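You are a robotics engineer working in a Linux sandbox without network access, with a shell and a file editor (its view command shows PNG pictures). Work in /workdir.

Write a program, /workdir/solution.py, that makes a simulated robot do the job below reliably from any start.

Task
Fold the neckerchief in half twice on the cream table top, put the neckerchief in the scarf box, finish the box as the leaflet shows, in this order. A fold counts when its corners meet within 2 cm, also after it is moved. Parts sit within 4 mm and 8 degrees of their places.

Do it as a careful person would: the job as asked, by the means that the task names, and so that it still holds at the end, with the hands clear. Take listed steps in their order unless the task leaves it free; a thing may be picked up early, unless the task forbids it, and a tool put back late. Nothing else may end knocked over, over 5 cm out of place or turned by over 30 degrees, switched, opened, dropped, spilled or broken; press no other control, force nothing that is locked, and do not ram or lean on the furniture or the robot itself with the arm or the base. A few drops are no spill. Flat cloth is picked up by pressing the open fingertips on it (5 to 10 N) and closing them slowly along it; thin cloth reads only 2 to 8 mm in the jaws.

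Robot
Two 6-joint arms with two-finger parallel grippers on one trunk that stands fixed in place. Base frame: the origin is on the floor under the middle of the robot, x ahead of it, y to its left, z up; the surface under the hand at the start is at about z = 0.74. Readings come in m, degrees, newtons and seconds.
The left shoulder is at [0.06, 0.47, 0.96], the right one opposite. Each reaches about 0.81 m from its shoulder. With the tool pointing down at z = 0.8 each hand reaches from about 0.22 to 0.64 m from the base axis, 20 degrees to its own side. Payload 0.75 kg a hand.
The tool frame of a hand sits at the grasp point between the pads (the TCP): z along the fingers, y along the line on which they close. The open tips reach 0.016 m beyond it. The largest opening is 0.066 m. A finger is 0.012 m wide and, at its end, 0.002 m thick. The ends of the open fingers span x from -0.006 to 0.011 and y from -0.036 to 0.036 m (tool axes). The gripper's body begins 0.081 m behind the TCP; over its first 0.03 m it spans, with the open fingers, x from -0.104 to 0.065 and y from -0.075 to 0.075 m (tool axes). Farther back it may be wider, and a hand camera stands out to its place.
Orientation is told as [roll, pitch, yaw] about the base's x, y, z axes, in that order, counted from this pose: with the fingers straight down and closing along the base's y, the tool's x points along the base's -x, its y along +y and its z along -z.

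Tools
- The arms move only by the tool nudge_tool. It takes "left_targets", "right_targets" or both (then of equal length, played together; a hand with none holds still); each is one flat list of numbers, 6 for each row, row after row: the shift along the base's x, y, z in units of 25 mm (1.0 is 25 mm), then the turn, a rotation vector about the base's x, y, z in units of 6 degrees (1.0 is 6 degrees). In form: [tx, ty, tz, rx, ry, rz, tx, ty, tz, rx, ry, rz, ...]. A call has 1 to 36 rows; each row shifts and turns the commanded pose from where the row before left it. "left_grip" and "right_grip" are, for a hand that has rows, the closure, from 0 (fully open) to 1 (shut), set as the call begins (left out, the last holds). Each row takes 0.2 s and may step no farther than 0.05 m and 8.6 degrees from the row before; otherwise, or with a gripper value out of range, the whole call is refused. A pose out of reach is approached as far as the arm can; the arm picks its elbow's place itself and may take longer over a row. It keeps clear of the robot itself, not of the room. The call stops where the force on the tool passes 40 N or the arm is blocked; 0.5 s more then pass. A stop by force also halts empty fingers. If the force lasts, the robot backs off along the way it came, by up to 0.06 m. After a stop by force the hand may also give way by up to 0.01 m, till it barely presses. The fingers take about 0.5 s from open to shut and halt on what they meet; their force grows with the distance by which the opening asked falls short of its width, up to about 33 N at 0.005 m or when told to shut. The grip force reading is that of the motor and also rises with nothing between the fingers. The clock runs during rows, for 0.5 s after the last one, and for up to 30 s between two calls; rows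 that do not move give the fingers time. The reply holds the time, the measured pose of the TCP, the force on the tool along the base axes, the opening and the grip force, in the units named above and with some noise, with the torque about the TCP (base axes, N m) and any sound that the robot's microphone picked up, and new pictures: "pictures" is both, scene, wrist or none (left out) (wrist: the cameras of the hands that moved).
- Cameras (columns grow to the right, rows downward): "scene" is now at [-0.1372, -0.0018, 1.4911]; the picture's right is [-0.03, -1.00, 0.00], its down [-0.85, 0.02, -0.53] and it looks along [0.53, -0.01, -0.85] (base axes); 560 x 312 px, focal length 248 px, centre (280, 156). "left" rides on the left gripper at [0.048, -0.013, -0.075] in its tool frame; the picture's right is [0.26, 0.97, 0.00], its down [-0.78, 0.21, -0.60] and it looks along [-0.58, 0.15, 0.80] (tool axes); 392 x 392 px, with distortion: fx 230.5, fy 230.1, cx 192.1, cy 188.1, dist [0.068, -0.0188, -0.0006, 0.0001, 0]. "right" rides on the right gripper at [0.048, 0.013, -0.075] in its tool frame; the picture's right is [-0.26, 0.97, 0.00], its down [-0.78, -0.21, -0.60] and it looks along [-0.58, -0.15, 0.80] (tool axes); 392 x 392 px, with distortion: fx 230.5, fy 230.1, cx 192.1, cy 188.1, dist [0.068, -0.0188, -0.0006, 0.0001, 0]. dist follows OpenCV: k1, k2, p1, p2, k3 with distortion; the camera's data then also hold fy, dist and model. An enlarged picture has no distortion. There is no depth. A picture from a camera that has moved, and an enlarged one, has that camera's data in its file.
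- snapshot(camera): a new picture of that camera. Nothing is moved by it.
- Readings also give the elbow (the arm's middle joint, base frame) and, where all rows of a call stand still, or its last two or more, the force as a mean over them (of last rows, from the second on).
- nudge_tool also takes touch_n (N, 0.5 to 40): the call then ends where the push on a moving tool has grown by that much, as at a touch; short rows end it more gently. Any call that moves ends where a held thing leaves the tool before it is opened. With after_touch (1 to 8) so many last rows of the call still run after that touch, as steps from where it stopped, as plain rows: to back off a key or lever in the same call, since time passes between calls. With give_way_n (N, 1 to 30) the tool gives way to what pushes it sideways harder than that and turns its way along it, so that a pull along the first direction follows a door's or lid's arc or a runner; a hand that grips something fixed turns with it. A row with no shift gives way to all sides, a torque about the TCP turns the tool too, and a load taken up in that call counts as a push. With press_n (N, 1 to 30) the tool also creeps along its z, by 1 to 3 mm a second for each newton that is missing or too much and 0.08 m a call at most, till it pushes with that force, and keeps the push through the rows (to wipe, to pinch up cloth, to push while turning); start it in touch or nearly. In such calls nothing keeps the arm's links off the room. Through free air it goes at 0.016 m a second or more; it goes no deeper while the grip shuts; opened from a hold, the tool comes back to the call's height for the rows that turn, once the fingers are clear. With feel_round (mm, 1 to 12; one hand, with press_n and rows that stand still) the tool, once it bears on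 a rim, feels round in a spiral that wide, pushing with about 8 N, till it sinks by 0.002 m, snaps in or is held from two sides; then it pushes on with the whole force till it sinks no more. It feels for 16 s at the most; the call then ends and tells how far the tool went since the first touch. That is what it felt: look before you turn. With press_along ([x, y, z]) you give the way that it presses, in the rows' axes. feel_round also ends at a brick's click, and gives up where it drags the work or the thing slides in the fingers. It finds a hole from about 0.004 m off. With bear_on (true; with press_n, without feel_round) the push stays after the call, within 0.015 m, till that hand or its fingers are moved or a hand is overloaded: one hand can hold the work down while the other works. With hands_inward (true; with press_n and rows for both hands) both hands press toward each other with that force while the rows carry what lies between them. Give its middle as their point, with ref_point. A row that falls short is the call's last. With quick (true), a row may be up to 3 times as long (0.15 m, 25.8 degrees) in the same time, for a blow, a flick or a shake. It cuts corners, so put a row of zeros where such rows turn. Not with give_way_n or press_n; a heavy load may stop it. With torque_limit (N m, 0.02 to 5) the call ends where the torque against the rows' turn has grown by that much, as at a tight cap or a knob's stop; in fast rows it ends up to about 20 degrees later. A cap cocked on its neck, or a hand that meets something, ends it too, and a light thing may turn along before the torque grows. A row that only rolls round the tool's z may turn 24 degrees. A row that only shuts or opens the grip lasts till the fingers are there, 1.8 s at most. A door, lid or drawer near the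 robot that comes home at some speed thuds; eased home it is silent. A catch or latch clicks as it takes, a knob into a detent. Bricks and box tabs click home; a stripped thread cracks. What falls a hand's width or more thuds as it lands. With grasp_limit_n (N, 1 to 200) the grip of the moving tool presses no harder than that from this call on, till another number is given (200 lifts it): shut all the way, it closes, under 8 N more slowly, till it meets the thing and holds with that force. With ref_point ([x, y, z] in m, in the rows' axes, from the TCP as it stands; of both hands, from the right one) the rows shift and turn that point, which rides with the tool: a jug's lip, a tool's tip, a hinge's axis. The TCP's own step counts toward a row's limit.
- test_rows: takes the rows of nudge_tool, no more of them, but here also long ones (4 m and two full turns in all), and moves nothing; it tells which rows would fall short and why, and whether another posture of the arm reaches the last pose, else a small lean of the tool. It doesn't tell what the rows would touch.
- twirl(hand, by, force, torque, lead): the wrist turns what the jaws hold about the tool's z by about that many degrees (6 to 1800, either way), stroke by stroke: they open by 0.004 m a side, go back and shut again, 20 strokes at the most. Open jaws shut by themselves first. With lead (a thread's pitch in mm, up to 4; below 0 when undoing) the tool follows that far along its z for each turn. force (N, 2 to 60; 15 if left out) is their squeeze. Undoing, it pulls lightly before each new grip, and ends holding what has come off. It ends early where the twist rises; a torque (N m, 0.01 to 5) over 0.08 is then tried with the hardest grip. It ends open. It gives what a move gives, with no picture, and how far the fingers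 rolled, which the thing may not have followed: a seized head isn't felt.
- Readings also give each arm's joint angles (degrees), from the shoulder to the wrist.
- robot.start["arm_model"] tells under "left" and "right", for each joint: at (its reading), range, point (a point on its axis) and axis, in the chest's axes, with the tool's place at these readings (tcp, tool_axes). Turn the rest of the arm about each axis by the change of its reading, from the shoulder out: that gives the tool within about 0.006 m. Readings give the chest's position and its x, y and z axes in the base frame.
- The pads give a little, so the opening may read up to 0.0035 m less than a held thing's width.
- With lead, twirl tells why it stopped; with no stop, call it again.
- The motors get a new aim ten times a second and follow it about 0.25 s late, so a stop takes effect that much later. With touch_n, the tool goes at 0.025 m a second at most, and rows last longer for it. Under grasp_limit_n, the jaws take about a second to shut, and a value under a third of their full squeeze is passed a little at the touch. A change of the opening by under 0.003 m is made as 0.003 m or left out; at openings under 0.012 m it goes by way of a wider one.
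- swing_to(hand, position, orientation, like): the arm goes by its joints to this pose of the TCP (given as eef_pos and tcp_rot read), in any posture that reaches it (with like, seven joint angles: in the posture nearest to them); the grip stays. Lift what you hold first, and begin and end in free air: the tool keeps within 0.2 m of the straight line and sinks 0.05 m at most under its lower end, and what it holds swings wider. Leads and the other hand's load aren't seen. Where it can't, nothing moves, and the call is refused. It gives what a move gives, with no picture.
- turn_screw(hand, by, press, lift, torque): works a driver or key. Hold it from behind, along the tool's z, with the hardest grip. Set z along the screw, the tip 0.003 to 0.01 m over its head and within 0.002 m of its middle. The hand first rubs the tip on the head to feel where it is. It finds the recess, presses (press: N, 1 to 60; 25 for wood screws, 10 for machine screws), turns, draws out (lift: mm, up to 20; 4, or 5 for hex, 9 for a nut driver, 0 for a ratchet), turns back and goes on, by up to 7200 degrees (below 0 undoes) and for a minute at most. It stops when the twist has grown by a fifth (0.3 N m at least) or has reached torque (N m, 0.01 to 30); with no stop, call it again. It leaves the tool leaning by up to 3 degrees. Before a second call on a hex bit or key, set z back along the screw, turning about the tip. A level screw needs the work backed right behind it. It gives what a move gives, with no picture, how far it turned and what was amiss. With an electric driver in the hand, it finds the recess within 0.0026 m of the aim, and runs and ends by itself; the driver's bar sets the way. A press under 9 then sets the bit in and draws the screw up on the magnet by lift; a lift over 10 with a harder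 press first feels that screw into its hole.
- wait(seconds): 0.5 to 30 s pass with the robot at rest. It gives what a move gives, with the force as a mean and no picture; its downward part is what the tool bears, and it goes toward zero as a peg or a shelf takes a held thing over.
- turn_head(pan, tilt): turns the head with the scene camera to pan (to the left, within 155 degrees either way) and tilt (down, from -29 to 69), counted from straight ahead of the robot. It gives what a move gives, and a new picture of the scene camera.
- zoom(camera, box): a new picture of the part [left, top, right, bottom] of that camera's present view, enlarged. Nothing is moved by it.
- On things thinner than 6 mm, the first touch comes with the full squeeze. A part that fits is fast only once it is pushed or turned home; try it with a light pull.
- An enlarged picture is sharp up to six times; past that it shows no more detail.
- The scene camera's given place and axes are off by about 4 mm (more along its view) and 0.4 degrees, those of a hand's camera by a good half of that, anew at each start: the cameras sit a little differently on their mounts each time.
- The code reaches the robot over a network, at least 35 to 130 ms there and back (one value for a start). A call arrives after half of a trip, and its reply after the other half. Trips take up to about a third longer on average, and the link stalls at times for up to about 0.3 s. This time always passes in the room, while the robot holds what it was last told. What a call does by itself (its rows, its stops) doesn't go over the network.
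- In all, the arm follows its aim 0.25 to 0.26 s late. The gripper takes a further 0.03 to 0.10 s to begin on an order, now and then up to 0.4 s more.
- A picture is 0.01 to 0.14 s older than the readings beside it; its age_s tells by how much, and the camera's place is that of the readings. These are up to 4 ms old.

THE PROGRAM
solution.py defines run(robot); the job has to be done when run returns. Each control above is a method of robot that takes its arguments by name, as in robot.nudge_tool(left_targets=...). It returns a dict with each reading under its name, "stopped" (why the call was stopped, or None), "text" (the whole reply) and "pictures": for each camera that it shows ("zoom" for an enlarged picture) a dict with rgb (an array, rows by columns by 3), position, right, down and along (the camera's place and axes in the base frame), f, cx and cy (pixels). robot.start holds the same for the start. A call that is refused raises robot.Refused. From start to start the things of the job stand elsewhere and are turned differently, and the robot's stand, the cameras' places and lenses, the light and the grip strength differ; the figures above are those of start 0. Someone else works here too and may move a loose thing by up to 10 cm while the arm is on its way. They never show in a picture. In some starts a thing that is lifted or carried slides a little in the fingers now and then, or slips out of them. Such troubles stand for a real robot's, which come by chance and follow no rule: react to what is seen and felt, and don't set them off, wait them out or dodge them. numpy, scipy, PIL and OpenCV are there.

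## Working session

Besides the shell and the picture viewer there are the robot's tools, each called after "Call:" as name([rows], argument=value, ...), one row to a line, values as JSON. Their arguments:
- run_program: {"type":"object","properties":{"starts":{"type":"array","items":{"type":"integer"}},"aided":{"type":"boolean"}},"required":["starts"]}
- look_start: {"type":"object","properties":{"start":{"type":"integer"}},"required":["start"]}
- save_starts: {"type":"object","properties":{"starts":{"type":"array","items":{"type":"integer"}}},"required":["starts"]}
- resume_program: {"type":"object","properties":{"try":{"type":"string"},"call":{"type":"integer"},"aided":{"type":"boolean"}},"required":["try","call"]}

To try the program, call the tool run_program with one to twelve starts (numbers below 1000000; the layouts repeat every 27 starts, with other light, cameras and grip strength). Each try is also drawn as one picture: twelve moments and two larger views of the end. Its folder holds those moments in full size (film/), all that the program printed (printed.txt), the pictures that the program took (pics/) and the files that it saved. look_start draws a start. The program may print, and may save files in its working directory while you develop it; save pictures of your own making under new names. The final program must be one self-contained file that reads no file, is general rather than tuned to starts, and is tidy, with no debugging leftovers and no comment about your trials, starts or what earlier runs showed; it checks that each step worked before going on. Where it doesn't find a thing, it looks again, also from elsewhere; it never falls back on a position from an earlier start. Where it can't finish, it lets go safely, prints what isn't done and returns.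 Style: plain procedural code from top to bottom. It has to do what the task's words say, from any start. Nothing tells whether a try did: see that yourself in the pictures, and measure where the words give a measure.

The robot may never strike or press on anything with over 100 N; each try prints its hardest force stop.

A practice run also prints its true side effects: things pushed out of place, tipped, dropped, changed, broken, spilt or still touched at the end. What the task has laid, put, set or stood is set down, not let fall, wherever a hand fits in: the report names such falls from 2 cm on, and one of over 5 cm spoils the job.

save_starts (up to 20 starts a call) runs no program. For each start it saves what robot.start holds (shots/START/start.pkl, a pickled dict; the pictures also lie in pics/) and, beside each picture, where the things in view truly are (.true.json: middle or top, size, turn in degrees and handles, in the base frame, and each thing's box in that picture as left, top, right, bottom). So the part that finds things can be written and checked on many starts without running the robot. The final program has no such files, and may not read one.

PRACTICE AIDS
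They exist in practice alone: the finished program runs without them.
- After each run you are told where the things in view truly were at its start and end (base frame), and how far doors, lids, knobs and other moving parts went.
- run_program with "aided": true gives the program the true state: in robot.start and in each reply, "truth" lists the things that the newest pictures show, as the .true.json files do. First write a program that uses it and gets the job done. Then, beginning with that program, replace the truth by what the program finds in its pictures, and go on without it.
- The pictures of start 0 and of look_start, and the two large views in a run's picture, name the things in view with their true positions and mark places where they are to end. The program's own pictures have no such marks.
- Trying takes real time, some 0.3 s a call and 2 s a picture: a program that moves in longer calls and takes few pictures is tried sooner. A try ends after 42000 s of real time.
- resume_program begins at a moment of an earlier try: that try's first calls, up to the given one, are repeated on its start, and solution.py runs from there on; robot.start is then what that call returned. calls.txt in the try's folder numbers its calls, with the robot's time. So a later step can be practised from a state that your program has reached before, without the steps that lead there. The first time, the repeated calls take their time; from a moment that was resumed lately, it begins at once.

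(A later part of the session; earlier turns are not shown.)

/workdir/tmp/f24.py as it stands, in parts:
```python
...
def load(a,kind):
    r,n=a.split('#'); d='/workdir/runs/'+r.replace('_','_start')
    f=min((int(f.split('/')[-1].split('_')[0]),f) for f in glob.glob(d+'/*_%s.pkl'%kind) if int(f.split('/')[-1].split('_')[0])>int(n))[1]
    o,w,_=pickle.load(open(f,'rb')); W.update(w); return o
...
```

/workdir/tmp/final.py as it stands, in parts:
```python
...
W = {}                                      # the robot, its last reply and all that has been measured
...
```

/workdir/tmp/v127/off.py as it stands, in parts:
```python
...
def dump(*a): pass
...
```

```bash
cd /workdir; python3 tmp/seq.py 127 | cut -c1-400; cat tmp/f28.py; cat tmp/f27.py; cat dev/p8_dev.py
```

```text
131 @165 H+.b353:49/z5,1 F1:11,15[7 -2 13][8 2 13] F2:377[6 -2 10][8 1 8] F2:13L1 @699 BOX:xL1 @742 BOX
132 @145 H+.b128:47/z3,2 F1:15,18[9 5 14][7 -2 10] F2:14L3 @426 BOX
134 @252 H379:x Hx.b219:36/z9,1 E^:x E+.b:49/z7,1 F1:10,18[8 4 10][8 -3 14] F2:64 H+.b123:48/z6,22 F1:12,43[2 -2 6][1 1 7 S] Hx.b124:38/z16,1 E+.b:46/z1,1 F1:13,18[1 -1 9 N8] Hx.b122:36/z9,1 E+.b:49/z1,6 F1:10,14[3 -4 8][-1 -1 0] F2:52 Hx.b123:37/z16,1 El^:x E+.b:49/z1,1 E^:x El^:x E+.b:49/z1,1 F1:14,22[6 2 7][3 -1 4] F2:45
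135 @210 Hx.b126:39/z1,1 E+.b:49/z2,1 F1:7,12[7 -3 14][2 -3 8] F2:36 H+.b128:48/z1,5 F1:14,15[10 -2 13][4 4 4] F2:385[9 -2 13][3 2 5] F2:378 Hx.b185:36/z3,4 E+.b:49/z3,5 F1:7,15[6 -2 13][4 0 4] F2:362 H+.b123:49/z5,1 F1:14,15[5 -1 12][6 -1 9] F2:9L6 @1377 BOX
136 @172 Hx.b163:x E:x E+.b:49/z3,1 F1:12,15[6 2 2][12 0 15] F2:389[3 3 -1][13 0 15] F2:380 Hx.b123:38/z10,1 E+.b:47/z8,1 E+.b:49/z8,1 F1:12,13[0 -3 6][7 5 12] F2:26 Hx.b208:43/z1,1 Ex.b:44/z1,1 E+.b:49/z1,7 F1:10,14[11 2 11][1 -1 -1] F2:39 H+.b122:49/z1,1 F1:9,13[8 -2 13][4 3 7] F2:9L6 @1697 BOX
137 @221 H+.b129:49/z5,1 F1:16,16[12 1 20][3 -4 5 N7] Hx.b131:29/z3,1 E^:39/z1,2 Ex.b:42/z3,2 El^:x E+.b:49/z1,1 F1:14,22[9 1 15][8 -2 11 N12] Hx.b130:39/z1,16 E:34/z1,9 E^:x Hl^144:x E+.b:39/z1,7 E:41/z1,7 Ex.b:45/z1,8 F1:12,14[2 -2 6][6 -1 16 N6] Hx.b130:38/z1,4 F1:11,19[6 0 10][5 -1 18 N6] F2:32L8 @1686 BOX fetch:x H+.b129:44/z15,8 E^:40/z11,1 Hx.b133:43/z9,11 E^:36/z10,5 E+.b:44/z14,11 E^:x Hx
138 @211 H+.b306:48/z1,1 F1:12,15[7 -3 13][7 3 7] F2:15 H398:x Hx.b122:39/z1,1 Hx.b214:35/z9,5 Er^:x E+.b:49/z1,1 F1:10,21[4 -1 7][4 -3 5] F2:21 Hx.b134:38/z1,1 Ex.b:48/z3,1 E^:x E:x Ex.b:45/z6,15 E+.b:48/z5,16 F1:16,22[4 0 14][7 3 9] F2:27L11 @2228 BOX
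139 @172 Hx.b130:x E^:31/z1,1 Ex.b:38/z1,1 E^:35/z1,1 Ex.b:44/z2,1 E^:x Hx.b126:x Hx.b132:42/z1,4 E^:x E:x Er^:x E:x E+.b:49/z5,2 F1:14,19[9 -1 10][10 3 11] F2:30 H+.b125:47/z6,1 F1:13,17[5 1 11 N4][1 1 16] F2:51 H+.b126:49/z6,4 F1:14,19[12 -2 17 N6][10 3 14] F2:37 H+.b232:49/z1,1 F1:14,23[8 6 14][3 -4 6] F2:27 Hx.b198:x Hx.b146:40/z1,1
140 @223 Hx.b169:x H+.b134:49/z9,8 F1:16,23[12 -1 20 S] Hx.b143:x Hr^146:30/z2,1 E+.b:49/z1,3 F1:14,39[-2 -2 10 N9] H+.b127:49/z5,7 F1:12,19[10 3 18][9 -4 15] F2:17L4 @1267 BOX
141 @229 H33:x H+.b280:47/z3,6 F1:14,36[11 5 6][1 -2 10 N5] F2:63L19 H+.b122:48/z3,1 F1:13,19[2 -1 5][7 2 9] F2:27 H232:x H35:x H+.b216:46/z1,1 F1:12,13[12 1 15][3 -2 6] F2:395[11 1 14][3 -1 4] F2:395[11 1 13][3 -1 4] F2:395 Hr^134:x E+.b:49/z6,8 F1:14,19[13 0 18][8 -2 11] F2:53L4 @1986 BOX
142 @227 H+.b304:43/z1,1 F1:11,15[7 -2 12][1 -2 5] F2:47 Hx.b186:29/z1,9 Hx.b132:37/z2,1 E:39/z2,1 E+.b:47/z3,1 F1:11,14[5 -2 12][6 6 8] F2:175 Hx.b224:48/z1,1 E^:x E+.b:48/z1,14 F1:21,38[8 0 16 N9] Hx.b129:x H+.b136:45/z11,1 Ex.b:39/z5,11 E:41/z3,11 E^:x H34:x Hx.b208:x Er^:28/z1,4 E+.b:43/z10,11
143 @191 fetch:x Hx.b294:49/z19,5 E:49/z19,4 F1:22,31[10 1 13][-5 -5 1 N7] Hx.b189:37/z1,11 E:37/z1,12 El^:x El^:x E+.b:49/z11,1 F1:20,35[9 2 18 S] Hx.b188:38/z1,1 Er^:28/z2,1 E+.b:45/z2,15 E+.b:49/z13,1 E^:x E:x H+.b128:48/z1,10 F1:19,37[8 -3 18 N13] H+.b124:49/z9,1 F1:19,37[8 0 10 S] H+.b123:49/z1,11 F1:19,26[7 -3 9 N10] Hx.b174:x E:x Hx.b228:33/z10,1
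import sys,glob,re,pickle,numpy as np,cv2
G={}; exec(open('/workdir/tmp/final.py').read(),G); W=G['W']
def cs(l): return np.array([float(x) for x in l.split('[')[1].split(']')[0].split()])
rows=[]
for s in sys.argv[1:]:
    d='/workdir/runs/'+s.replace('_','_start'); T={1:[],3:[]}
    for l in open(d+'/log.txt'):
        p=l.split()
        if len(p)>3 and p[2]=='STATE' and p[3]!='MEET' and (float(p[-1])>.8 or not T[1]):
            c=cs(l).reshape(4,3); v,w,_=pickle.load(open(d+'/%03d_state.pkl'%int(p[1][1:]),'rb')); W.update(w)
            for k in T:
                a=np.ascontiguousarray(G['plan_of'](v,c[k,:2]-.045,c[k,:2]+.05,.003,.0009)[0][:100,:100][::-1,::-1])
                cv2.putText(a,'%s %d z%d'%(p[1][1:],k,c[k,2]*1000-740),(2,10),0,.38,(0,0,0),1); T[k].append(a)
    for k in T: rows.append(np.hstack((T[k]+[a*0]*15)[:15]))
cv2.imwrite('/workdir/tmp/a.png',np.vstack(rows)[...,::-1])
import sys,glob,re,numpy as np,os
def cs(l): return np.array([float(x) for x in l.split('[')[1].split(']')[0].replace(',',' ').split()])
for run in sys.argv[1:]:
 for d in sorted(glob.glob('/workdir/runs/%s_start*'%run),key=lambda d:int(d.split('start')[1])):
    t=None
    for l in open(d+'/log.txt'):
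        p=l.split()
        if len(p)<4: continue
        if p[2]=='STATE' and p[3]!='MEET':
            last=cs(l).reshape(4,3)*1000
            if t:
                c=last[o]; t+=' -> B-D %3d,%3d,%3d C-A %3d,%3d,%3d zD %2d zA %2d wid %d %d'%(*(c[1]-c[0]),*(c[2]-c[3]),c[0,2]-740,c[3,2]-740,np.linalg.norm(c[0]-c[3]),np.linalg.norm(c[1]-c[2]))
        if p[2]=='pinched' and t: t+=' '+' '.join(h[0].upper()+'%-3d'%(float(x)*1e4) for h,x in re.findall(r"'(\w+)', ([\d.e-]+)",l))
        if p[2]=='STEP':
            if t: print(t,'OK' if p[3]=='second_fold' else '')
            t=None
            if p[3]=='first_fold':
                far=np.argsort(-last[:,0])[:2]; far=far[np.argsort(-last[far,1])]; nr=[k for k in np.argsort(-last[:,1]) if k not in far]; o=[far[0],nr[0],nr[1],far[1]]; c=last[o]
                t=('%s%s'%(d.split('start')[1],p[1])).ljust(9)+' DBCA=%s z %s sides DB %d BC %d CA %d AD %d'%(''.join(map(str,o)),' '.join('%2d'%z for z in c[:,2]-740),*(np.linalg.norm(c[i]-c[(i+1)%4]) for i in range(4)))


# ======== development only
import pickle, base64, zlib, time
np.set_printoptions(precision=3, suppress=True, linewidth=200)
LOG = open("log.txt", "w")
CALLS = [0]; CPU = [0, 0]
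def note(*a):
    print("%.0f #%d" % (W["reply"]["time_s"], CALLS[0]), *a, file=LOG, flush=True)
class Tap:
    def __init__(self, robot): self._r = robot; self.start = robot.start; self.Refused = robot.Refused
    def __getattr__(self, name):
        def call(**kw):
            cpu = time.process_time() - CPU[0]; r = getattr(self._r, name)(**kw); CALLS[0] += 1; CPU[1] += cpu; CPU[0] = time.process_time()
            if kw.get('quick'): note('quick rows', len(kw.get('left_targets', kw.get('right_targets'))) // 6, 'took %.2f cpu %.2f' % (r['time_s'] - W['reply']['time_s'], cpu))
            if r.get("truth"):
                for t in r["truth"]: TRUTH[t["name"] + ("" if "centre" in t else " top")] = t
            if r.get("stopped") and "as much as was asked" not in r["stopped"] or "short" in r["text"]:
                note("!!", name, r.get("stopped"), [l for l in r["text"].split("\n") if "short" in l])
            for l in r["text"].split("\n"):
                if "sound" in l or "hear" in l: note("~~", l)
            return r
        return call
TRUTH = {}
def mark(name):
    if "MOCK" in globals(): return
    pickle.dump(({k: v for k, v in W.items() if k != "robot" and isinstance(k, str)}, CALLS[0]), open("mark_%03d_%s.pkl" % (CALLS[0], name), "wb"))
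    note("MARK", name, CALLS[0])
def dump(name, obj):
    pickle.dump((obj, {k: v for k, v in W.items() if k != "robot" and isinstance(k, str)}, dict(TRUTH)), open("%03d_%s.pkl" % (CALLS[0], name), "wb"))
def begin(robot):
    if STATE:
        st = robot.start
        key = min(STATE, key=lambda k: abs(k[-1] - st.get("time_s", k[-1])) + (np.abs(np.array(k[:-1]) - st["left_joint angles"]).sum() if "left_joint angles" in st else 0))
        state, n = pickle.loads(zlib.decompress(base64.b64decode(STATE[key])))
        W.update(state); W["robot"] = Tap(robot); CALLS[0] = n; W["reply"]["pictures"] = {}
        if "left_eef_pos" in robot.start: W["reply"] = robot.start
        note("resumed", n, list(st)[:6]); look()
        return False
    W.update(robot=Tap(robot), reply=robot.start, table=0.74, scene={"mount": np.eye(4)})
    load_arms(robot.start)
    return True
def oc(tag=''):
    look()
    if 'neckerchief' not in TRUTH: return None
    t=TRUTH['neckerchief']; note(tag,np.array(t['own_corners']).ravel(),t['lies_open']); return np.array(t['own_corners'])
def st(tag,h):
    r=W['reply']; note(tag,tips(h),r[h+'_ft_force'],r[h+'_grip_width'],r[h+'_gripper_force'])
PEEK=[0]
def peek(tag,hands):
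    if PEEK[0]:
        for h in hands: dump("peek_%s_%s"%(tag,h),hand_view(h))
def meet(tag):
    c=oc(tag)
    if c is not None:
        d=sorted((round(1000*dist(c[i],c[j])),i,j) for i in range(4) for j in range(i)); note(tag,'MEET',d[:2],'max',d[-1][0])
    return c
OFFSET={'left':0,'right':0}
def hanging(tag):
    c=oc()
    if c is None: return
    for h in HANDS:
        t=tips(h); k=np.argsort(abs(c[:,1]-t[1]))[:2]; note(tag,h,k,[(c[i]-t)*1000 for i in sorted(k)])
OPT={}
import os
def pick(options):
    k=len(os.listdir('/workdir/runs')); note('PICK',k,options[k%len(options)]); return options[k%len(options)]
C0=[None]
def drawn(tag):
    c=oc()
    if c is not None and C0[0] is not None: note('DRAWN',tag,((c-C0[0])[:,1]*1000).round())
SHOTS=[]
def where():
    import traceback, sys
    return '<'.join(f.name for f in traceback.extract_tb(sys.exc_info()[2])[::-1])
def true_state(plan):
    c=meet('STATE'); dump('state',plan['view'])
    if c is None: return 'open'
    d=sorted(dist(c[i],c[j]) for i in range(4) for j in range(i))
    if d[-1]<.02: return 'twice'
    o=TRUTH['neckerchief']['lies_open']
    if d[1]<.02 and .34<d[2] and d[-1]<.42 and .42<o<.58: return 'once'
    return 'open'
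def drop_cloth():
    """takes the cloth out of the way of the gifts"""
    for k in range(3):
        survey()
        if len(W["cloth"]) < 12: return
        if fetch_cloth(k):
            hand = next(h for h in HANDS if holds_cloth(h) and opening(h) < .015); y = SIDE[hand] * .05; yaw = yaw_of(hand)
            haul({hand: [(.3, y, .56, yaw), (table_end() + .01, y, .56, yaw)]}, rest=5); haul({hand: [(table_end() + .01, y, .17, yaw)]})
            let_go(hand)
        put_down()
```

```bash
cd /workdir; python3 tmp/f28.py 127_143 127_137 127_142 127_134; python3 tmp/uc.py 123 | cut -c1-220 | head -60
```

```text
56:195 l 0 s22 h4.0 g1.25 L 12 [2,-1,-2] w8 - | z 1 [-1,-2]   z2 -> z 1 [-3,-2]  
56:195 r 3 s22 h4.0 g1.25 L 24 [-1,-1,-1] w23 b24 | z 6 [4,-8]    z11 -> z 8 None     
58:306 l 2 s17 h3.0 g0.75 L 12 [2,-1,0] w0 - | z 5 [1,4]     z5 -> z 6 [3,5]    
58:306 r 3 s17 h3.0 g1.25 L 20 [-1,2,-1] w21 b21 | z 1 [7,5]     z1 -> z 1 [15,7]   
58:333 l 2 s22 h3.0 g0.75 L 16 [1,-1,-1] w18 b18 | z 6 [3,5]     z6 -> z 3 [-1,4]   
58:333 r 3 s22 h3.0 g0.75 L 20 [-2,1,-1] w21 b21 | z 1 [15,7]    z0 -> z 1 [24,18]  
58:586 l 1 s22 h3.0 g0.75 L 8 [-3,-2,-3] w21 b21 | z10 [11,0]    z8 -> z16 [26,23]  
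58:586 r 0 s22 h5.5 g1.0 L 16 [1,2,-2] w21 b21 | z 7 [4,-5]    z1 -> z 1 [9,7]    
62:319 l 1 s12 h5.5 g0.75 L 20 [0,0,-3] w2 - | z 1 [1,3]     z1 -> z 1 [1,3]    
62:319 r 2 s12 h3.0 g1.0 L 12 [1,1,-1] w0 - | z 1 [0,4]     z0 -> z 1 [5,6]    
64:189 l 0 s22 h3.0 g1.25 L 16 [1,0,0] w8 - | z 3 [-2,4]    z1 -> z 1 [-2,4]   
64:189 r 3 s22 h4.0 g1.25 L 8 [0,-1,-2] w22 b24 | z 3 [-3,3]    z10 -> z 4 [21,17]  
69:288 l 3 s12 h5.5 g1.0 L 20 [-2,-1,-4] w3 - | z 6 [3,10]    z4 -> z 5 [4,8]    
69:288 r 2 s12 h5.5 g0.75 L 8 [-1,-1,-1] w19 b19 | z 2 [-5,-3]   z19 -> z 9 [-3,1]   
69:316 l 3 s22 h4.0 g1.0 L 24 [-2,-1,-4] w16 b16 | z 5 [4,8]     z9 -> z 3 [-4,6]   
69:316 r 2 s22 h4.0 g0.75 L 8 [3,1,0] w19 b16 | z 9 [-3,1]    z4 -> z14 [9,4]    
69:449 l 3 s17 h3.0 g1.25 L 16 [-1,0,-3] w16 b16 | z11 [4,8]     z15 -> z 3 [-1,3]   
69:449 r 2 s17 h3.0 g1.25 L 12 [-1,2,1] w19 b19 | z 5 [-4,7]    z22 -> z 3 [-4,6]   
69:475 l 3 s22 h3.0 g0.75 L 16 [-3,-3,-3] w19 b19 | z 3 [-1,3]    z1 -> z 1 [1,7]    
69:475 r 2 s22 h3.0 g1.25 L 16 [0,-1,1] w19 b19 | z 3 [-4,6]    z24 -> z 3 [-4,7]   
69:501 l 3 s12 h3.0 g1.0 L 24 [-3,-1,-3] w3 - | z 1 [1,7]     z0 -> z 1 [-1,4]   
69:501 r 2 s12 h3.0 g1.25 L 20 [-1,4,1] w0 - | z 3 [-4,7]    z0 -> z 4 [-1,12]  
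69:640 l 3 s17 h5.5 g0.75 L 12 [-1,-1,-3] w5 - | z 4 [0,10]    z3 -> z 4 [1,9]    
69:640 r 2 s17 h5.5 g1.25 L 12 [0,4,-1] w19 b19 | z 6 [-5,-2]   z18 -> z 4 [-4,5]   
69:667 l 3 s22 h5.5 g1.0 L 16 [-2,1,-5] w0 - | z 4 [1,9]     z3 -> z 3 [-1,10]  
69:667 r 2 s22 h3.0 g1.25 L 12 [3,1,1] w0 - | z 4 [-4,5]    z0 -> z 5 [1,14]   
70:259 l 0 s12 h3.0 g1.25 L 12 [0,1,-2] w6 - | z 1 [-3,7]    z1 -> z 1 [-4,11]  
70:259 r 1 s12 h4.0 g0.75 L 12 [0,1,-3] w17 b17 | z 2 [10,4]    z0 -> z 1 [38,32]  
70:478 l 3 s22 h4.0 g1.0 L 0 [-1,0,0] w9 - | z 1 None      z1 -> z 1 None     
70:478 r 2 s22 h3.0 g1.0 L 8 [-2,5,-2] w20 b20 | z 1 None      z0 -> z 1 None     
71:192 l 1 s17 h5.5 g0.75 L 20 [-2,0,-4] w0 - | z 2 [4,3]     z3 -> z 3 [3,5]    
71:192 r 2 s17 h3.0 g1.0 L 12 [1,2,0] w18 b18 | z21 [12,6]    z13 -> z 8 [5,9]    
71:220 l 1 s22 h4.0 g1.25 L 28 [0,-2,-1] w0 - | z 3 [3,5]     z1 -> z 3 [3,5]    
71:220 r 2 s22 h5.5 g0.75 L 16 [0,2,-1] w21 b18 | z 8 [5,9]     z1 -> z 3 [4,14]   
71:248 l 1 s12 h4.0 g1.25 L 32 [0,1,-2] w0 - | z 3 [3,5]     z1 -> z 2 [4,5]    
71:248 r 2 s12 h4.0 g1.0 L 16 [0,2,0] w0 - | z 3 [4,14]    z0 -> z 6 [8,5]    
72:232 l 1 s12 h4.0 g0.75 L 16 [-3,-4,-4] w16 b16 | z 1 [3,8]     z1 -> z 1 [10,13]  
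72:232 r 2 s12 h5.5 g1.25 L 20 [-2,2,-4] w18 b18 | z10 [7,0]     z11 -> z 7 [10,2]   
72:260 l 1 s22 h3.0 g1.25 L 24 [-2,-1,-3] w18 b18 | z 1 [10,13]   z1 -> z 1 [8,12]   
72:260 r 2 s22 h4.0 g0.75 L 20 [2,2,0] w18 b18 | z 7 [10,2]    z6 -> z 5 [8,4]    
72:288 l 1 s12 h3.0 g0.75 L 20 [0,-2,-3] w18 b19 | z 1 [8,12]    z1 -> z 1 [7,11]   
72:288 r 2 s12 h5.5 g1.25 L 24 [3,-1,-2] w0 - | z 5 [8,4]     z4 -> z 6 [8,4]    
72:325 l 1 s22 h3.0 g1.0 L 20 [0,1,-2] w18 b18 | z 1 [7,11]    z2 -> z 1 [8,10]   
72:325 r 2 s22 h3.0 g1.0 L 24 [-1,1,-2] w18 b18 | z 6 [8,4]     z15 -> z 8 [9,7]    
73:417 l 1 s12 h3.0 g1.25 L 28 [0,1,-3] w4 - | z 1 [7,-2]    z0 -> z 7 [5,0]    
73:417 r 2 s12 h4.0 g0.75 L 20 [1,-1,0] w0 - | z 3 [2,8]     z1 -> z 1 [2,7]    
77:550 l 0 s12 h5.5 g0.75 L 24 [-3,1,-6] w3 - | z 4 [3,1]     z0 -> z 3 [1,0]    
77:550 r 1 s12 h5.5 g1.25 L 16 [2,-1,0] w16 b16 | z14 [21,13]   z13 -> z 6 [4,0]    
77:577 l 0 s22 h5.5 g1.25 L 24 [1,1,-3] w0 - | z 3 [1,0]     z3 -> z 3 [2,0]    
77:577 r 1 s22 h4.0 g1.0 L 12 [1,0,-2] w19 b19 | z 6 [4,0]     z9 -> z 1 [12,11]  
77:604 l 0 s12 h5.5 g1.25 L 32 [-1,1,-4] w0 - | z 3 [2,0]     z3 -> z 3 [2,0]    
77:604 r 1 s12 h4.0 g0.75 L 16 [1,2,-2] w19 b19 | z 1 [12,11]   z3 -> z 1 [12,15]  
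77:631 l 0 s22 h3.0 g1.0 L 36 [0,0,-2] w0 - | z 3 [2,0]     z3 -> z 3 [0,2]    
77:631 r 1 s22 h3.0 g1.0 L 16 [0,2,0] w22 b22 | z 1 [12,15]   z3 -> z 1 [13,11]  
```

View /workdir/tmp/a.png

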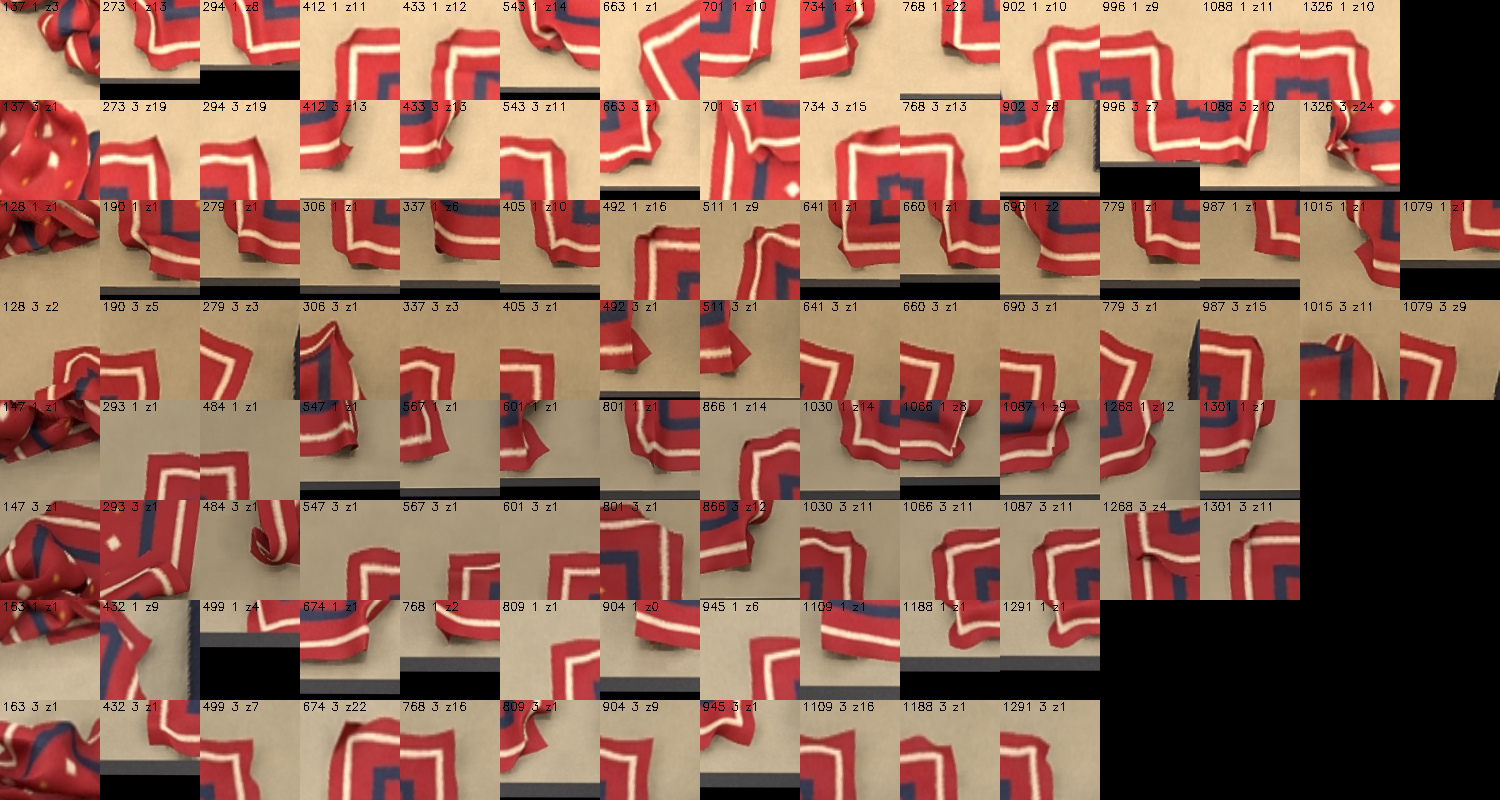

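```bash
cd /workdir; cat tmp/corn.py; cat tmp/cz2.py | head -50; ls -la tmp/corners_*.pkl; ls runs | sed 's/_start.*//' | sort -n | uniq -c | tail -12; sed -n 1,200p dev/p1_core.py | grep -n "^def \|^[A-Z_]* =" 
```

```text
import sys; sys.path.insert(0,'/workdir/dev')
from off import *
ims=[]
for a in sys.argv[1:]:
    d,calls=a.split(':'); d=glob.glob('/workdir/runs/'+d.replace('_','_start'))[0]
    for c in calls.split(','):
        v,T=load('%s/%03d_state.pkl'%(d,int(c))); C=np.array(T['neckerchief']['own_corners'])
        for k,p in enumerate(C):
            im=plan_of(v,p[:2]-.06,p[:2]+.06,.004,.0008)[0][::-1,::-1][:150,:150].copy(); cv2.putText(im,'%s %s c%d z%d'%(a.split(':')[0][4:],c,k,(p[2]-.74)*1000),(2,10),0,.35,(255,255,255),1); ims.append(im)
montage('/workdir/tmp/a.png',ims,8)
import sys; sys.path.insert(0,'/workdir/dev')
from off import *
# cz2.py run_start:corner ... : one true corner through all trail/state views, from the raw picture
ims=[]
for a in sys.argv[1:]:
    d,k=a.split(':'); k=int(k); D=run_dir(d); num=lambda f:int(f.split('/')[-1].split('_')[0])
    F=sorted([f for kk in('state','trail') for f in glob.glob(D+'/*_%s.pkl'%kk) if 'mark' not in f],key=num); row=[]
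    for f in F[:10]:
        v,T=load(f); p=np.array(T['neckerchief']['own_corners'])[k]
        lo=p[:2]-.06; im=plan_of(v,lo,lo+.12,max(.002,p[2]-.75),.0006)[0][::-1,::-1].copy()
        q=on_level(v,project(v,p),max(.002,p[2]-.75))[:2]; q=(q-lo)/.0006
        cv2.circle(im,(int(im.shape[1]-1-q[1]),int(im.shape[0]-1-q[0])),3,(0,255,255),1)
        cv2.putText(im,'%s #%d c%d z%d'%(d[4:],num(f),k,(p[2]-.74)*1000),(3,12),0,.4,(0,0,255),1); row.append(im)
    ims+=row+[row[0]*0]*(10-len(row))
montage('/workdir/tmp/a.png',ims,10)
-rw-r--r-- 1 agent agent 24683 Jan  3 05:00 tmp/corners_117.pkl
-rw-r--r-- 1 agent agent 30150 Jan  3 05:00 tmp/corners_118.pkl
-rw-r--r-- 1 agent agent 31584 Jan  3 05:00 tmp/corners_119.pkl
-rw-r--r-- 1 agent agent 39590 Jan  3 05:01 tmp/corners_122.pkl
-rw-r--r-- 1 agent agent 35509 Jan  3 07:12 tmp/corners_123.pkl
      1 116
     12 117
     12 118
     12 119
      1 120
      1 121
     12 122
     12 123
     12 124
     12 125
     12 126
     12 127
12:HANDS = ("left", "right")
13:SIDE = {"left": 1, "right": -1}
14:OTHER = {"left": "right", "right": "left"}
15:JOINTS = [0, 1, 3, 4, 5, 6]                 # the third of the seven readings is no joint
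16:UP = np.array([0.0, 0.0, 1.0])
17:FINGERS_DOWN = np.diag([-1.0, 1.0, -1.0])
18:TIP = 0.016                                 # fingertips beyond the TCP
19:JAWS = 0.066                                # widest opening
21:W = {}                                      # the robot, its last reply and all that has been measured
30:def unit(v):
35:def dist(a, b):
39:def wrap(angle, period=360.0):
43:def heading(angle):
47:def bearing(v):
51:def turn(rotvec):
55:def turn_of(matrix):
59:def frame(position, rotation=None):
67:def apply(T, points):
71:def shifted(T, by):
75:def above(xy, height):
80:def flat_frame(place, height=0.0):
85:def tool_pose(point, yaw, lean=0.0, toward=None, depth=TIP):
95:def between(A, B, t):
100:def gap(A, B):
107:def load_arms(start):
123:def chain(hand, q):
134:def shoulder(hand):
138:def outward(hand, point):
143:def solve_arm(hand, goal, seed=None, margin=3.0):
179:def reaches(hand, *poses, margin=3.0):
189:def read_joints(hand, reply=None):
193:def read_pose(hand, reply=None):
199:def correction(hand, q, errors):
```

```bash
cd /workdir; sed -n 150,471p dev/p1_core.py
```

```text
        q = np.array([waist, 0.3, 1.4, 0.0, 1.2, 0.0])
        T, axes, _ = chain(hand, q)
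        x = turn(np.cross(goal[:3, 2], T[:3, 2])) @ goal[:3, 0]
        q[5] = np.arctan2(np.cross(T[:3, 0], x) @ axes[5], T[:3, 0] @ x)
    else:
        q = np.array(seed)
    for _ in range(40):
        T, axes, points = chain(hand, q)
        error = np.r_[goal[:3, 3] - T[:3, 3], 0.2 * turn_of(goal[:3, :3] @ T[:3, :3].T)]
        if np.linalg.norm(error) < 2e-5:
            break
        J = np.vstack([np.cross(axes, T[:3, 3] - points).T, 0.2 * axes.T])
        step = np.linalg.solve(J.T @ J + 1e-5 * np.eye(6), J.T @ error)
        q += step * min(1.0, 0.3 / np.abs(step).max())
    else:
        return None
    if seed is None:
        q[5] = wrap(q[5], 2 * np.pi)
    low, high = W[hand]["range"].T
    room = np.radians(margin)
    if (q < low + room).any() or (q > high - room).any():
        return None
    if q[2] < np.radians(20) + room or q[2] > np.radians(155):
        return None                         # stretched or folded up
    if margin >= 0 and (q[4] < np.radians(12) or abs(q[3]) > np.radians(100)):
        return None                         # close to a wrist flip
    return q


def reaches(hand, *poses, margin=3.0):
    """Whether the arm can pass through these poses, one after the other."""
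    q = None
    for T in poses:
        q = solve_arm(hand, T, q, margin)
        if q is None:
            return False
    return True


def read_joints(hand, reply=None):
    return np.radians((reply or W["reply"])[hand + "_joint angles"])[JOINTS]


def read_pose(hand, reply=None):
    reply = reply or W["reply"]
    R = Rotation.from_euler("xyz", reply[hand + "_tcp_rot"], degrees=True).as_matrix()
    return frame(reply[hand + "_eef_pos"], R @ FINGERS_DOWN)


def correction(hand, q, errors):
    """What takes a pose as read at the joint readings q to the true one."""
    return errors["base"] @ chain(hand, q + errors["offsets"])[0] @ np.linalg.inv(chain(hand, q)[0])


def pose(hand):
    """The true pose of the TCP."""
    return correction(hand, read_joints(hand), W[hand]) @ read_pose(hand)


def tips(hand):
    return apply(pose(hand), [0, 0, TIP])


def yaw_of(hand):
    """The yaw that the hand has once its lean is taken out, within half a turn of the way from its shoulder."""
    R = pose(hand)[:3, :3]
    R = turn(unit(np.cross(R[:, 2], -UP)) * np.arccos(np.clip(-R[2, 2], -1, 1))) @ R
    out = outward(hand, tips(hand))
    return out + wrap(bearing(-R[:, 0]) - out)


def opening(hand):
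    return W["reply"][hand + "_grip_width"]


# ---------------------------------------------------------------- moving

def nudge(rows, grips=None, **options):
    """One call of nudge_tool. rows: for each hand (n, 6) steps in metres and radians; grips: openings."""
    longest = np.array([[1.995], [1.43]]) * (3 if options.get("quick") else 1)
    for hand, steps in rows.items():
        steps = np.reshape(steps, (-1, 2, 3)) / [[0.025], [np.radians(6)]]
        options[hand + "_targets"] = (steps / np.maximum(np.linalg.norm(steps, axis=2, keepdims=True) / longest, 1)).ravel().tolist()
    for hand, width in (grips or {}).items():
        options[hand + "_grip"] = float(np.clip(1 - width / JAWS, 0, 1))
    W["reply"] = W["robot"].nudge_tool(**options)
    return W["reply"]


def still(hands, count=1, grips=None, **options):
    return nudge({hand: np.zeros((count, 6)) for hand in hands}, grips, **options)


def play(postures, rest=0, grips=None, **options):
    """Takes the arms through true joint angles, one set a row, and then rests for some rows."""
    rows = {}
    for hand, path in postures.items():
        poses = [chain(hand, q - W[hand]["offsets"])[0] for q in path]
        poses.insert(0, chain(hand, read_joints(hand))[0])
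        poses[0][:3, 3] = read_pose(hand)[:3, 3]
        rows[hand] = [np.r_[B[:3, 3] - A[:3, 3], turn_of(B[:3, :3] @ A[:3, :3].T)] for A, B in zip(poses, poses[1:])]
        rows[hand] += [np.zeros(6)] * rest
    count = len(next(iter(rows.values())))
    calls = -(-count // 36)
    for k, part in enumerate(np.array_split(np.arange(count), calls)):
        chosen = {key: value for key, value in options.items() if key != "pictures" or k == calls - 1}
        reply = nudge({hand: [steps[i] for i in part] for hand, steps in rows.items()}, grips, **chosen)
        if reply["stopped"]:
            break
    return reply


def posture(hand):
    return read_joints(hand) + W[hand]["offsets"]


def glide(paths, step=0.03, swivel=7.0, **options):
    """Moves each hand along straight lines through its list of poses; the hands keep time."""
    now = {hand: pose(hand) for hand in paths}
    postures = {hand: [posture(hand)] for hand in paths}
    for goals in zip(*paths.values()):
        gaps = [gap(now[hand], goal) for hand, goal in zip(paths, goals)]
        count = int(np.ceil(max(max(d / step, a / swivel, 0.01) for d, a in gaps)))
        for hand, goal in zip(paths, goals):
            for i in range(1, count + 1):
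                q = solve_arm(hand, between(now[hand], goal, i / count), postures[hand][-1], margin=-3.0)
                if q is None:
                    raise Trouble(f"the {hand} arm cannot follow its path")
                postures[hand].append(q)
            now[hand] = goal
    return play({hand: path[1:] for hand, path in postures.items()}, **options)


def swing(goals, step=0.04, **options):
    """Moves the hands by their joints to these poses, never lower on the way than at the lower end."""
    ends = {}
    for hand, goal in goals.items():
        ends[hand] = solve_arm(hand, goal, margin=0.0)
        if ends[hand] is None:
            raise Trouble(f"the {hand} arm cannot reach {np.round(goal[:3, 3], 2)}")
    t = np.linspace(0, 1, 25)[:, None]
    count = 1
    for hand, end in ends.items():
        poses = [chain(hand, q)[0] for q in posture(hand) * (1 - t) + end * t]
        pace = max(max(d / step, a / 7.5) for d, a in map(gap, poses, poses[1:]))
        count = max(count, int(np.ceil(pace * (12 if options.get("quick") else 24))))
    postures = {}
    for hand, end in ends.items():
        t = np.linspace(0, 1, count + 1)[1:, None]
        floor = min(pose(hand)[2, 3], goals[hand][2, 3])
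        postures[hand] = []
        for q in posture(hand) * (1 - t) + end * t:
            T = W[hand]["base"] @ chain(hand, q)[0]
            raised = solve_arm(hand, shifted(T, UP * (floor - T[2, 3])), q, -3.0) if T[2, 3] < floor else None
            postures[hand].append(q if raised is None else raised)
    return play(postures, **options)


def cross_wrist(hand, pitch):
    """Bends the wrist through its straight position to this angle, while the fingertips keep their place."""
    q = posture(hand)
    place = apply(chain(hand, q)[0], [0, 0, TIP]) + 0.01 * UP
    q[4] = np.radians(pitch)
    for _ in range(10):
        T, axes, points = chain(hand, q)
        tip = apply(T, [0, 0, TIP])
        q[:3] += np.linalg.solve(np.cross(axes[:3], tip - points[:3]).T, place - tip)
    q -= W[hand]["offsets"]
    T = chain(hand, q)[0]
    angles = Rotation.from_matrix(T[:3, :3] @ FINGERS_DOWN).as_euler("xyz", degrees=True)
    W["reply"] = W["robot"].swing_to(hand=hand, position=T[:3, 3].tolist(), orientation=angles.tolist(),
                                     like=np.insert(np.degrees(q), 2, 0).tolist())


def uncross_wrists(hands):
    for hand in hands:
        if posture(hand)[4] < 0:
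            cross_wrist(hand, 25)


def settle(goals, within=0.002, tries=3, **options):
    """Corrects what sag and friction have left between the hands and their goals."""
    for _ in range(tries):
        off = [hand for hand in goals if gap(pose(hand), goals[hand])[0] > within]
        if not off:
            break
        glide({hand: [goals[hand]] for hand in off}, step=0.01, rest=1, **options)


def rest_pose(hand):
    return tool_pose(shoulder(hand) + [0.24, 0.2 * SIDE[hand], 0.06], 0)


def park(*hands, **options):
    """Takes the hands up and out to the sides, where they hide nothing from the head camera."""
    hands = [hand for hand in hands if gap(pose(hand), rest_pose(hand))[0] > 0.03]
    low = {hand: [shifted(pose(hand), UP * (W["table"] + 0.13 - tips(hand)[2]))]
           for hand in hands if tips(hand)[2] < W["table"] + 0.11}
    low = {hand: path for hand, path in low.items() if reaches(hand, pose(hand), *path, margin=-3.0)}
    if low:
        glide(low)
    uncross_wrists(hands)
    if hands:
        swing({hand: rest_pose(hand) for hand in hands}, quick=True, **options)


# ---------------------------------------------------------------- the cameras

def given_frame(picture):
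    axes = np.stack([picture["right"], picture["down"], picture["along"]], 1)
    return frame(picture["position"], Rotation.from_matrix(axes).as_matrix())


def view_of(picture, camera):
    """A picture together with the true place of its camera."""
    view = {"rgb": picture["rgb"], "camera": camera, "given": given_frame(picture), "dist": picture.get("dist"),
            "f": np.array([picture["f"], picture.get("fy", picture["f"])]),
            "centre": np.array([picture["cx"], picture["cy"]])}
    if camera != "scene":
        view["q"] = read_joints(camera)
        view["tool"] = pose(camera)
        view["opening"] = opening(camera)
    view["T"] = camera_frame(view, W[camera])
    return view


def camera_frame(view, errors):
    T = view["given"] @ errors["mount"]
    return T if view["camera"] == "scene" else correction(view["camera"], view["q"], errors) @ T


def distort(view, xy):
    if view["dist"] is None:
        return xy
    k1, k2, p1, p2, k3 = view["dist"]
    x, y = xy[..., 0], xy[..., 1]
    r = np.minimum(x * x + y * y, 2.5)
    gain = 1 + k1 * r + k2 * r ** 2 + k3 * r ** 3
    return np.stack([x * gain + 2 * p1 * x * y + p2 * (r + 2 * x * x),
                     y * gain + p1 * (r + 2 * y * y) + 2 * p2 * x * y], -1)


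def project(view, points, T=None):
    """Pixel coordinates of points; the middle of the first pixel is (0.5, 0.5)."""
    T = view["T"] if T is None else T
    local = (np.asarray(points, float) - T[:3, 3]) @ T[:3, :3]
    return distort(view, local[..., :2] / np.maximum(local[..., 2:], 1e-3)) * view["f"] + view["centre"]


def rays(view, pixels):
    seen = (np.asarray(pixels, float) - view["centre"]) / view["f"]
    xy = seen.copy()
    for _ in range(6):
        xy += seen - distort(view, xy)
    return np.concatenate([xy, np.ones_like(xy[..., :1])], -1) @ view["T"][:3, :3].T


def on_level(view, pixels, height):
    """Where the rays through these pixels pass at `height` over the table."""
    way, eye = rays(view, pixels), view["T"][:3, 3]
    return eye + way * ((W["table"] + height - eye[2]) / np.minimum(way[..., 2:], -1e-3))


def sample(image, pixels):
    return map_coordinates(image, [pixels[..., 1] - 0.5, pixels[..., 0] - 0.5], order=1, mode="nearest")


def in_picture(view, pixels, border=1):
    rows, columns = view["rgb"].shape[:2]
    return ((pixels > border) & (pixels < np.array([columns, rows]) - border)).all(-1)


def look():
    W["overview"] = view_of(W["robot"].snapshot(camera="scene")["pictures"]["scene"], "scene")
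    return W["overview"]


def look_at(points, border=0.02):
    """An enlarged picture from the head camera that shows these points and a border round them."""
    wide = W["overview"]
    points = np.atleast_2d(points)
    pixels = project(wide, np.vstack([points + d for d in np.vstack([np.eye(3), -np.eye(3)]) * border]))
    size = np.array(wide["rgb"].shape[1::-1])
    half = size / 2 * np.clip((np.ptp(pixels, axis=0) / size).max(), 1 / 6, 0.9)
    middle = np.clip((pixels.min(0) + pixels.max(0)) / 2, half, size - half)
    box = np.round(np.r_[middle - half, middle + half]).astype(int).tolist()
    return view_of(W["robot"].zoom(camera="scene", box=box)["pictures"]["zoom"], "scene")


def hand_view(hand):
    """The picture that came with the last reply, or a new one."""
    pictures = W["reply"]["pictures"]
    return view_of((pictures if hand in pictures else W["robot"].snapshot(camera=hand)["pictures"])[hand], hand)


def plan_of(view, low, high, height, cell):
    """The picture redrawn from above at `height` over the table: rows go with x, columns with y."""
    x, y = np.meshgrid(np.arange(low[0], high[0], cell), np.arange(low[1], high[1], cell), indexing="ij")
    pixels = project(view, np.stack([x, y, np.full_like(x, W["table"] + height)], -1))
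    where = (pixels - 0.5).astype(np.float32)
    return cv2.remap(view["rgb"], where[..., 0], where[..., 1], cv2.INTER_LINEAR), in_picture(view, pixels)


def learn_tint(view):
    """Notes the colour of the cream table top in this camera: colours are told relative to it."""
    rgb, seen = plan_of(view, (0.25, -0.6), (0.7, 0.6), 0.0, 0.005)
    colours = rgb[seen].astype(float)
    light = colours[:, 1] > 0.7 * np.percentile(colours[:, 1], 90)
    W[view["camera"]]["tint"] = np.median(colours[light], 0)


def colour(view, rgb=None, blur=0.8):
    """Redness, blueness and lightness (logarithms; the table top has zero of each)."""
    rgb = cv2.GaussianBlur((view["rgb"] if rgb is None else rgb).astype(np.float32), (0, 0), blur)
    tint = W[view["camera"]]["tint"]
    r, g, b = np.moveaxis(np.log(rgb / tint + 0.04), -1, 0) - np.log(1.04)
    return r - g, b - g, np.maximum(np.maximum(r, g), b)


def navy(view, rgb=None):
    red, blue, light = colour(view, rgb)
    return (blue - red > 0.4) & (red < 0.05) & (blue > 0.25) & (light < -0.1)
```

```bash
cd /workdir; cat > tmp/g1.py <<'EOF'
import sys,glob,pickle,numpy as np,cv2,time
cv2.setNumThreads(1)
G={}; exec(open('/workdir/tmp/final.py').read(),G); W=G['W']
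run=sys.argv[1]; out=[]; t0=time.time()
for f in sorted(glob.glob('/workdir/runs/%s_start*/*_state.pkl'%run)):
    v,w,T=pickle.load(open(f,'rb')); W.update(w)
    if 'neckerchief' not in T or T['neckerchief']['lies_open']<.7: continue
    C=np.array(T['neckerchief']['own_corners']); m=G['cloth_middle']()
    plan=G['cloth_plan'](v,np.array([.2,m-.3]),np.array([.68,m+.3]))
    for sheet,miss in G['find_corners'](plan,.4):
        k=int(np.argmin(np.linalg.norm(C[:,:2]-sheet[0],axis=1)))
        uv=np.linalg.solve(sheet[1:].T,C[k,:2]-sheet[0])
        fine=G['cloth_plan'](v,sheet[0]-.07,sheet[0]+.07,cell=.001)
        g=G['on_sheet'](sheet,np.moveaxis(np.mgrid[-.02:.05:.001,-.02:.05:.001],0,-1))
        im=np.ascontiguousarray(G['plan_of'](v,sheet[0]-.045,sheet[0]+.05,.003,.0009)[0][:100,:100][::-1,::-1])
        out.append(dict(f=f,k=k,uv=uv*1000,z=C[k,2]*1000-740,sheet=sheet,miss=miss,red=G['plan_sample'](fine,fine['red'],g),ink=G['plan_sample'](fine,fine['ink'],g),im=im,tucked=G['tucked_under'](plan,sheet),open=T['neckerchief']['lies_open']))
pickle.dump(out,open('/workdir/tmp/ears_%s.pkl'%run,'wb')); print(run,len(out),time.time()-t0)
EOF
export OMP_NUM_THREADS=1 OPENBLAS_NUM_THREADS=1; (timeout 200 python3 tmp/g1.py 127 & timeout 200 python3 tmp/g1.py 126; timeout 100 python3 tmp/g1.py 125; wait)
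```

```text
126 118 95.4140305519104
125 145 98.3883843421936
```

```bash
cd /workdir; sed -i "s#'/workdir/runs/%s_start\*/\*_state.pkl'%run#'/workdir/runs/%s*/*_state.pkl'%run.replace('_','_start')#" tmp/g1.py; export OMP_NUM_THREADS=1 OPENBLAS_NUM_THREADS=1; (for s in 143 137; do python3 tmp/g1.py 127_$s; done > tmp/g1a.log 2>&1 &) ; (for s in 142 134; do python3 tmp/g1.py 127_$s; done > tmp/g1b.log 2>&1 &) ; cat > tmp/g2.py <<'EOF'
import glob,pickle,numpy as np,cv2,sys
D=[e for f in sorted(glob.glob('/workdir/tmp/ears_*.pkl')) for e in pickle.load(open(f,'rb'))]
u,v=np.mgrid[-20:50,-20:50]
for e in D:
    red=e['red'][:70,:70]>.5
    e['blunt']=np.sort((u+v)[red&(abs(u-v)<16)])[3]/2; e['dir']=np.degrees(np.arctan2(*(e['sheet'][1]+e['sheet'][2])[::-1]))
    e['far']=abs(e['dir'])>100
for far in (1,0):
  S=sorted([e for e in D if e['far']==far],key=lambda e:-e['blunt']); print('far',far,len(S))
  ims=[]
  for i,e in enumerate(S):
    if i<30 or e['uv'].sum()>16 or e['z']>11:
        a=e['im'].copy(); cv2.putText(a,'b%.1f %s c%d'%(e['blunt'],'T'*int(e['tucked']),e['k']),(2,10),0,.38,(0,0,0),1); cv2.putText(a,'%d,%d z%d'%(*e['uv'],e['z']),(2,96),0,.38,(0,255,255),1); ims.append(a)
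  ims=ims[:60]; ims+=[ims[0]*0]*(-len(ims)%15)
  cv2.imwrite('/workdir/tmp/%s.png'%'ba'[far],np.vstack([np.hstack(ims[i:i+15]) for i in range(0,len(ims),15)])[...,::-1])
EOF
sleep 75; cat tmp/g1?.log; python3 tmp/g2.py
```

```text
127_143 55 36.821961641311646
127_142 43 34.140220165252686
127_134 44 29.415557384490967
far 1 199
far 0 206
```

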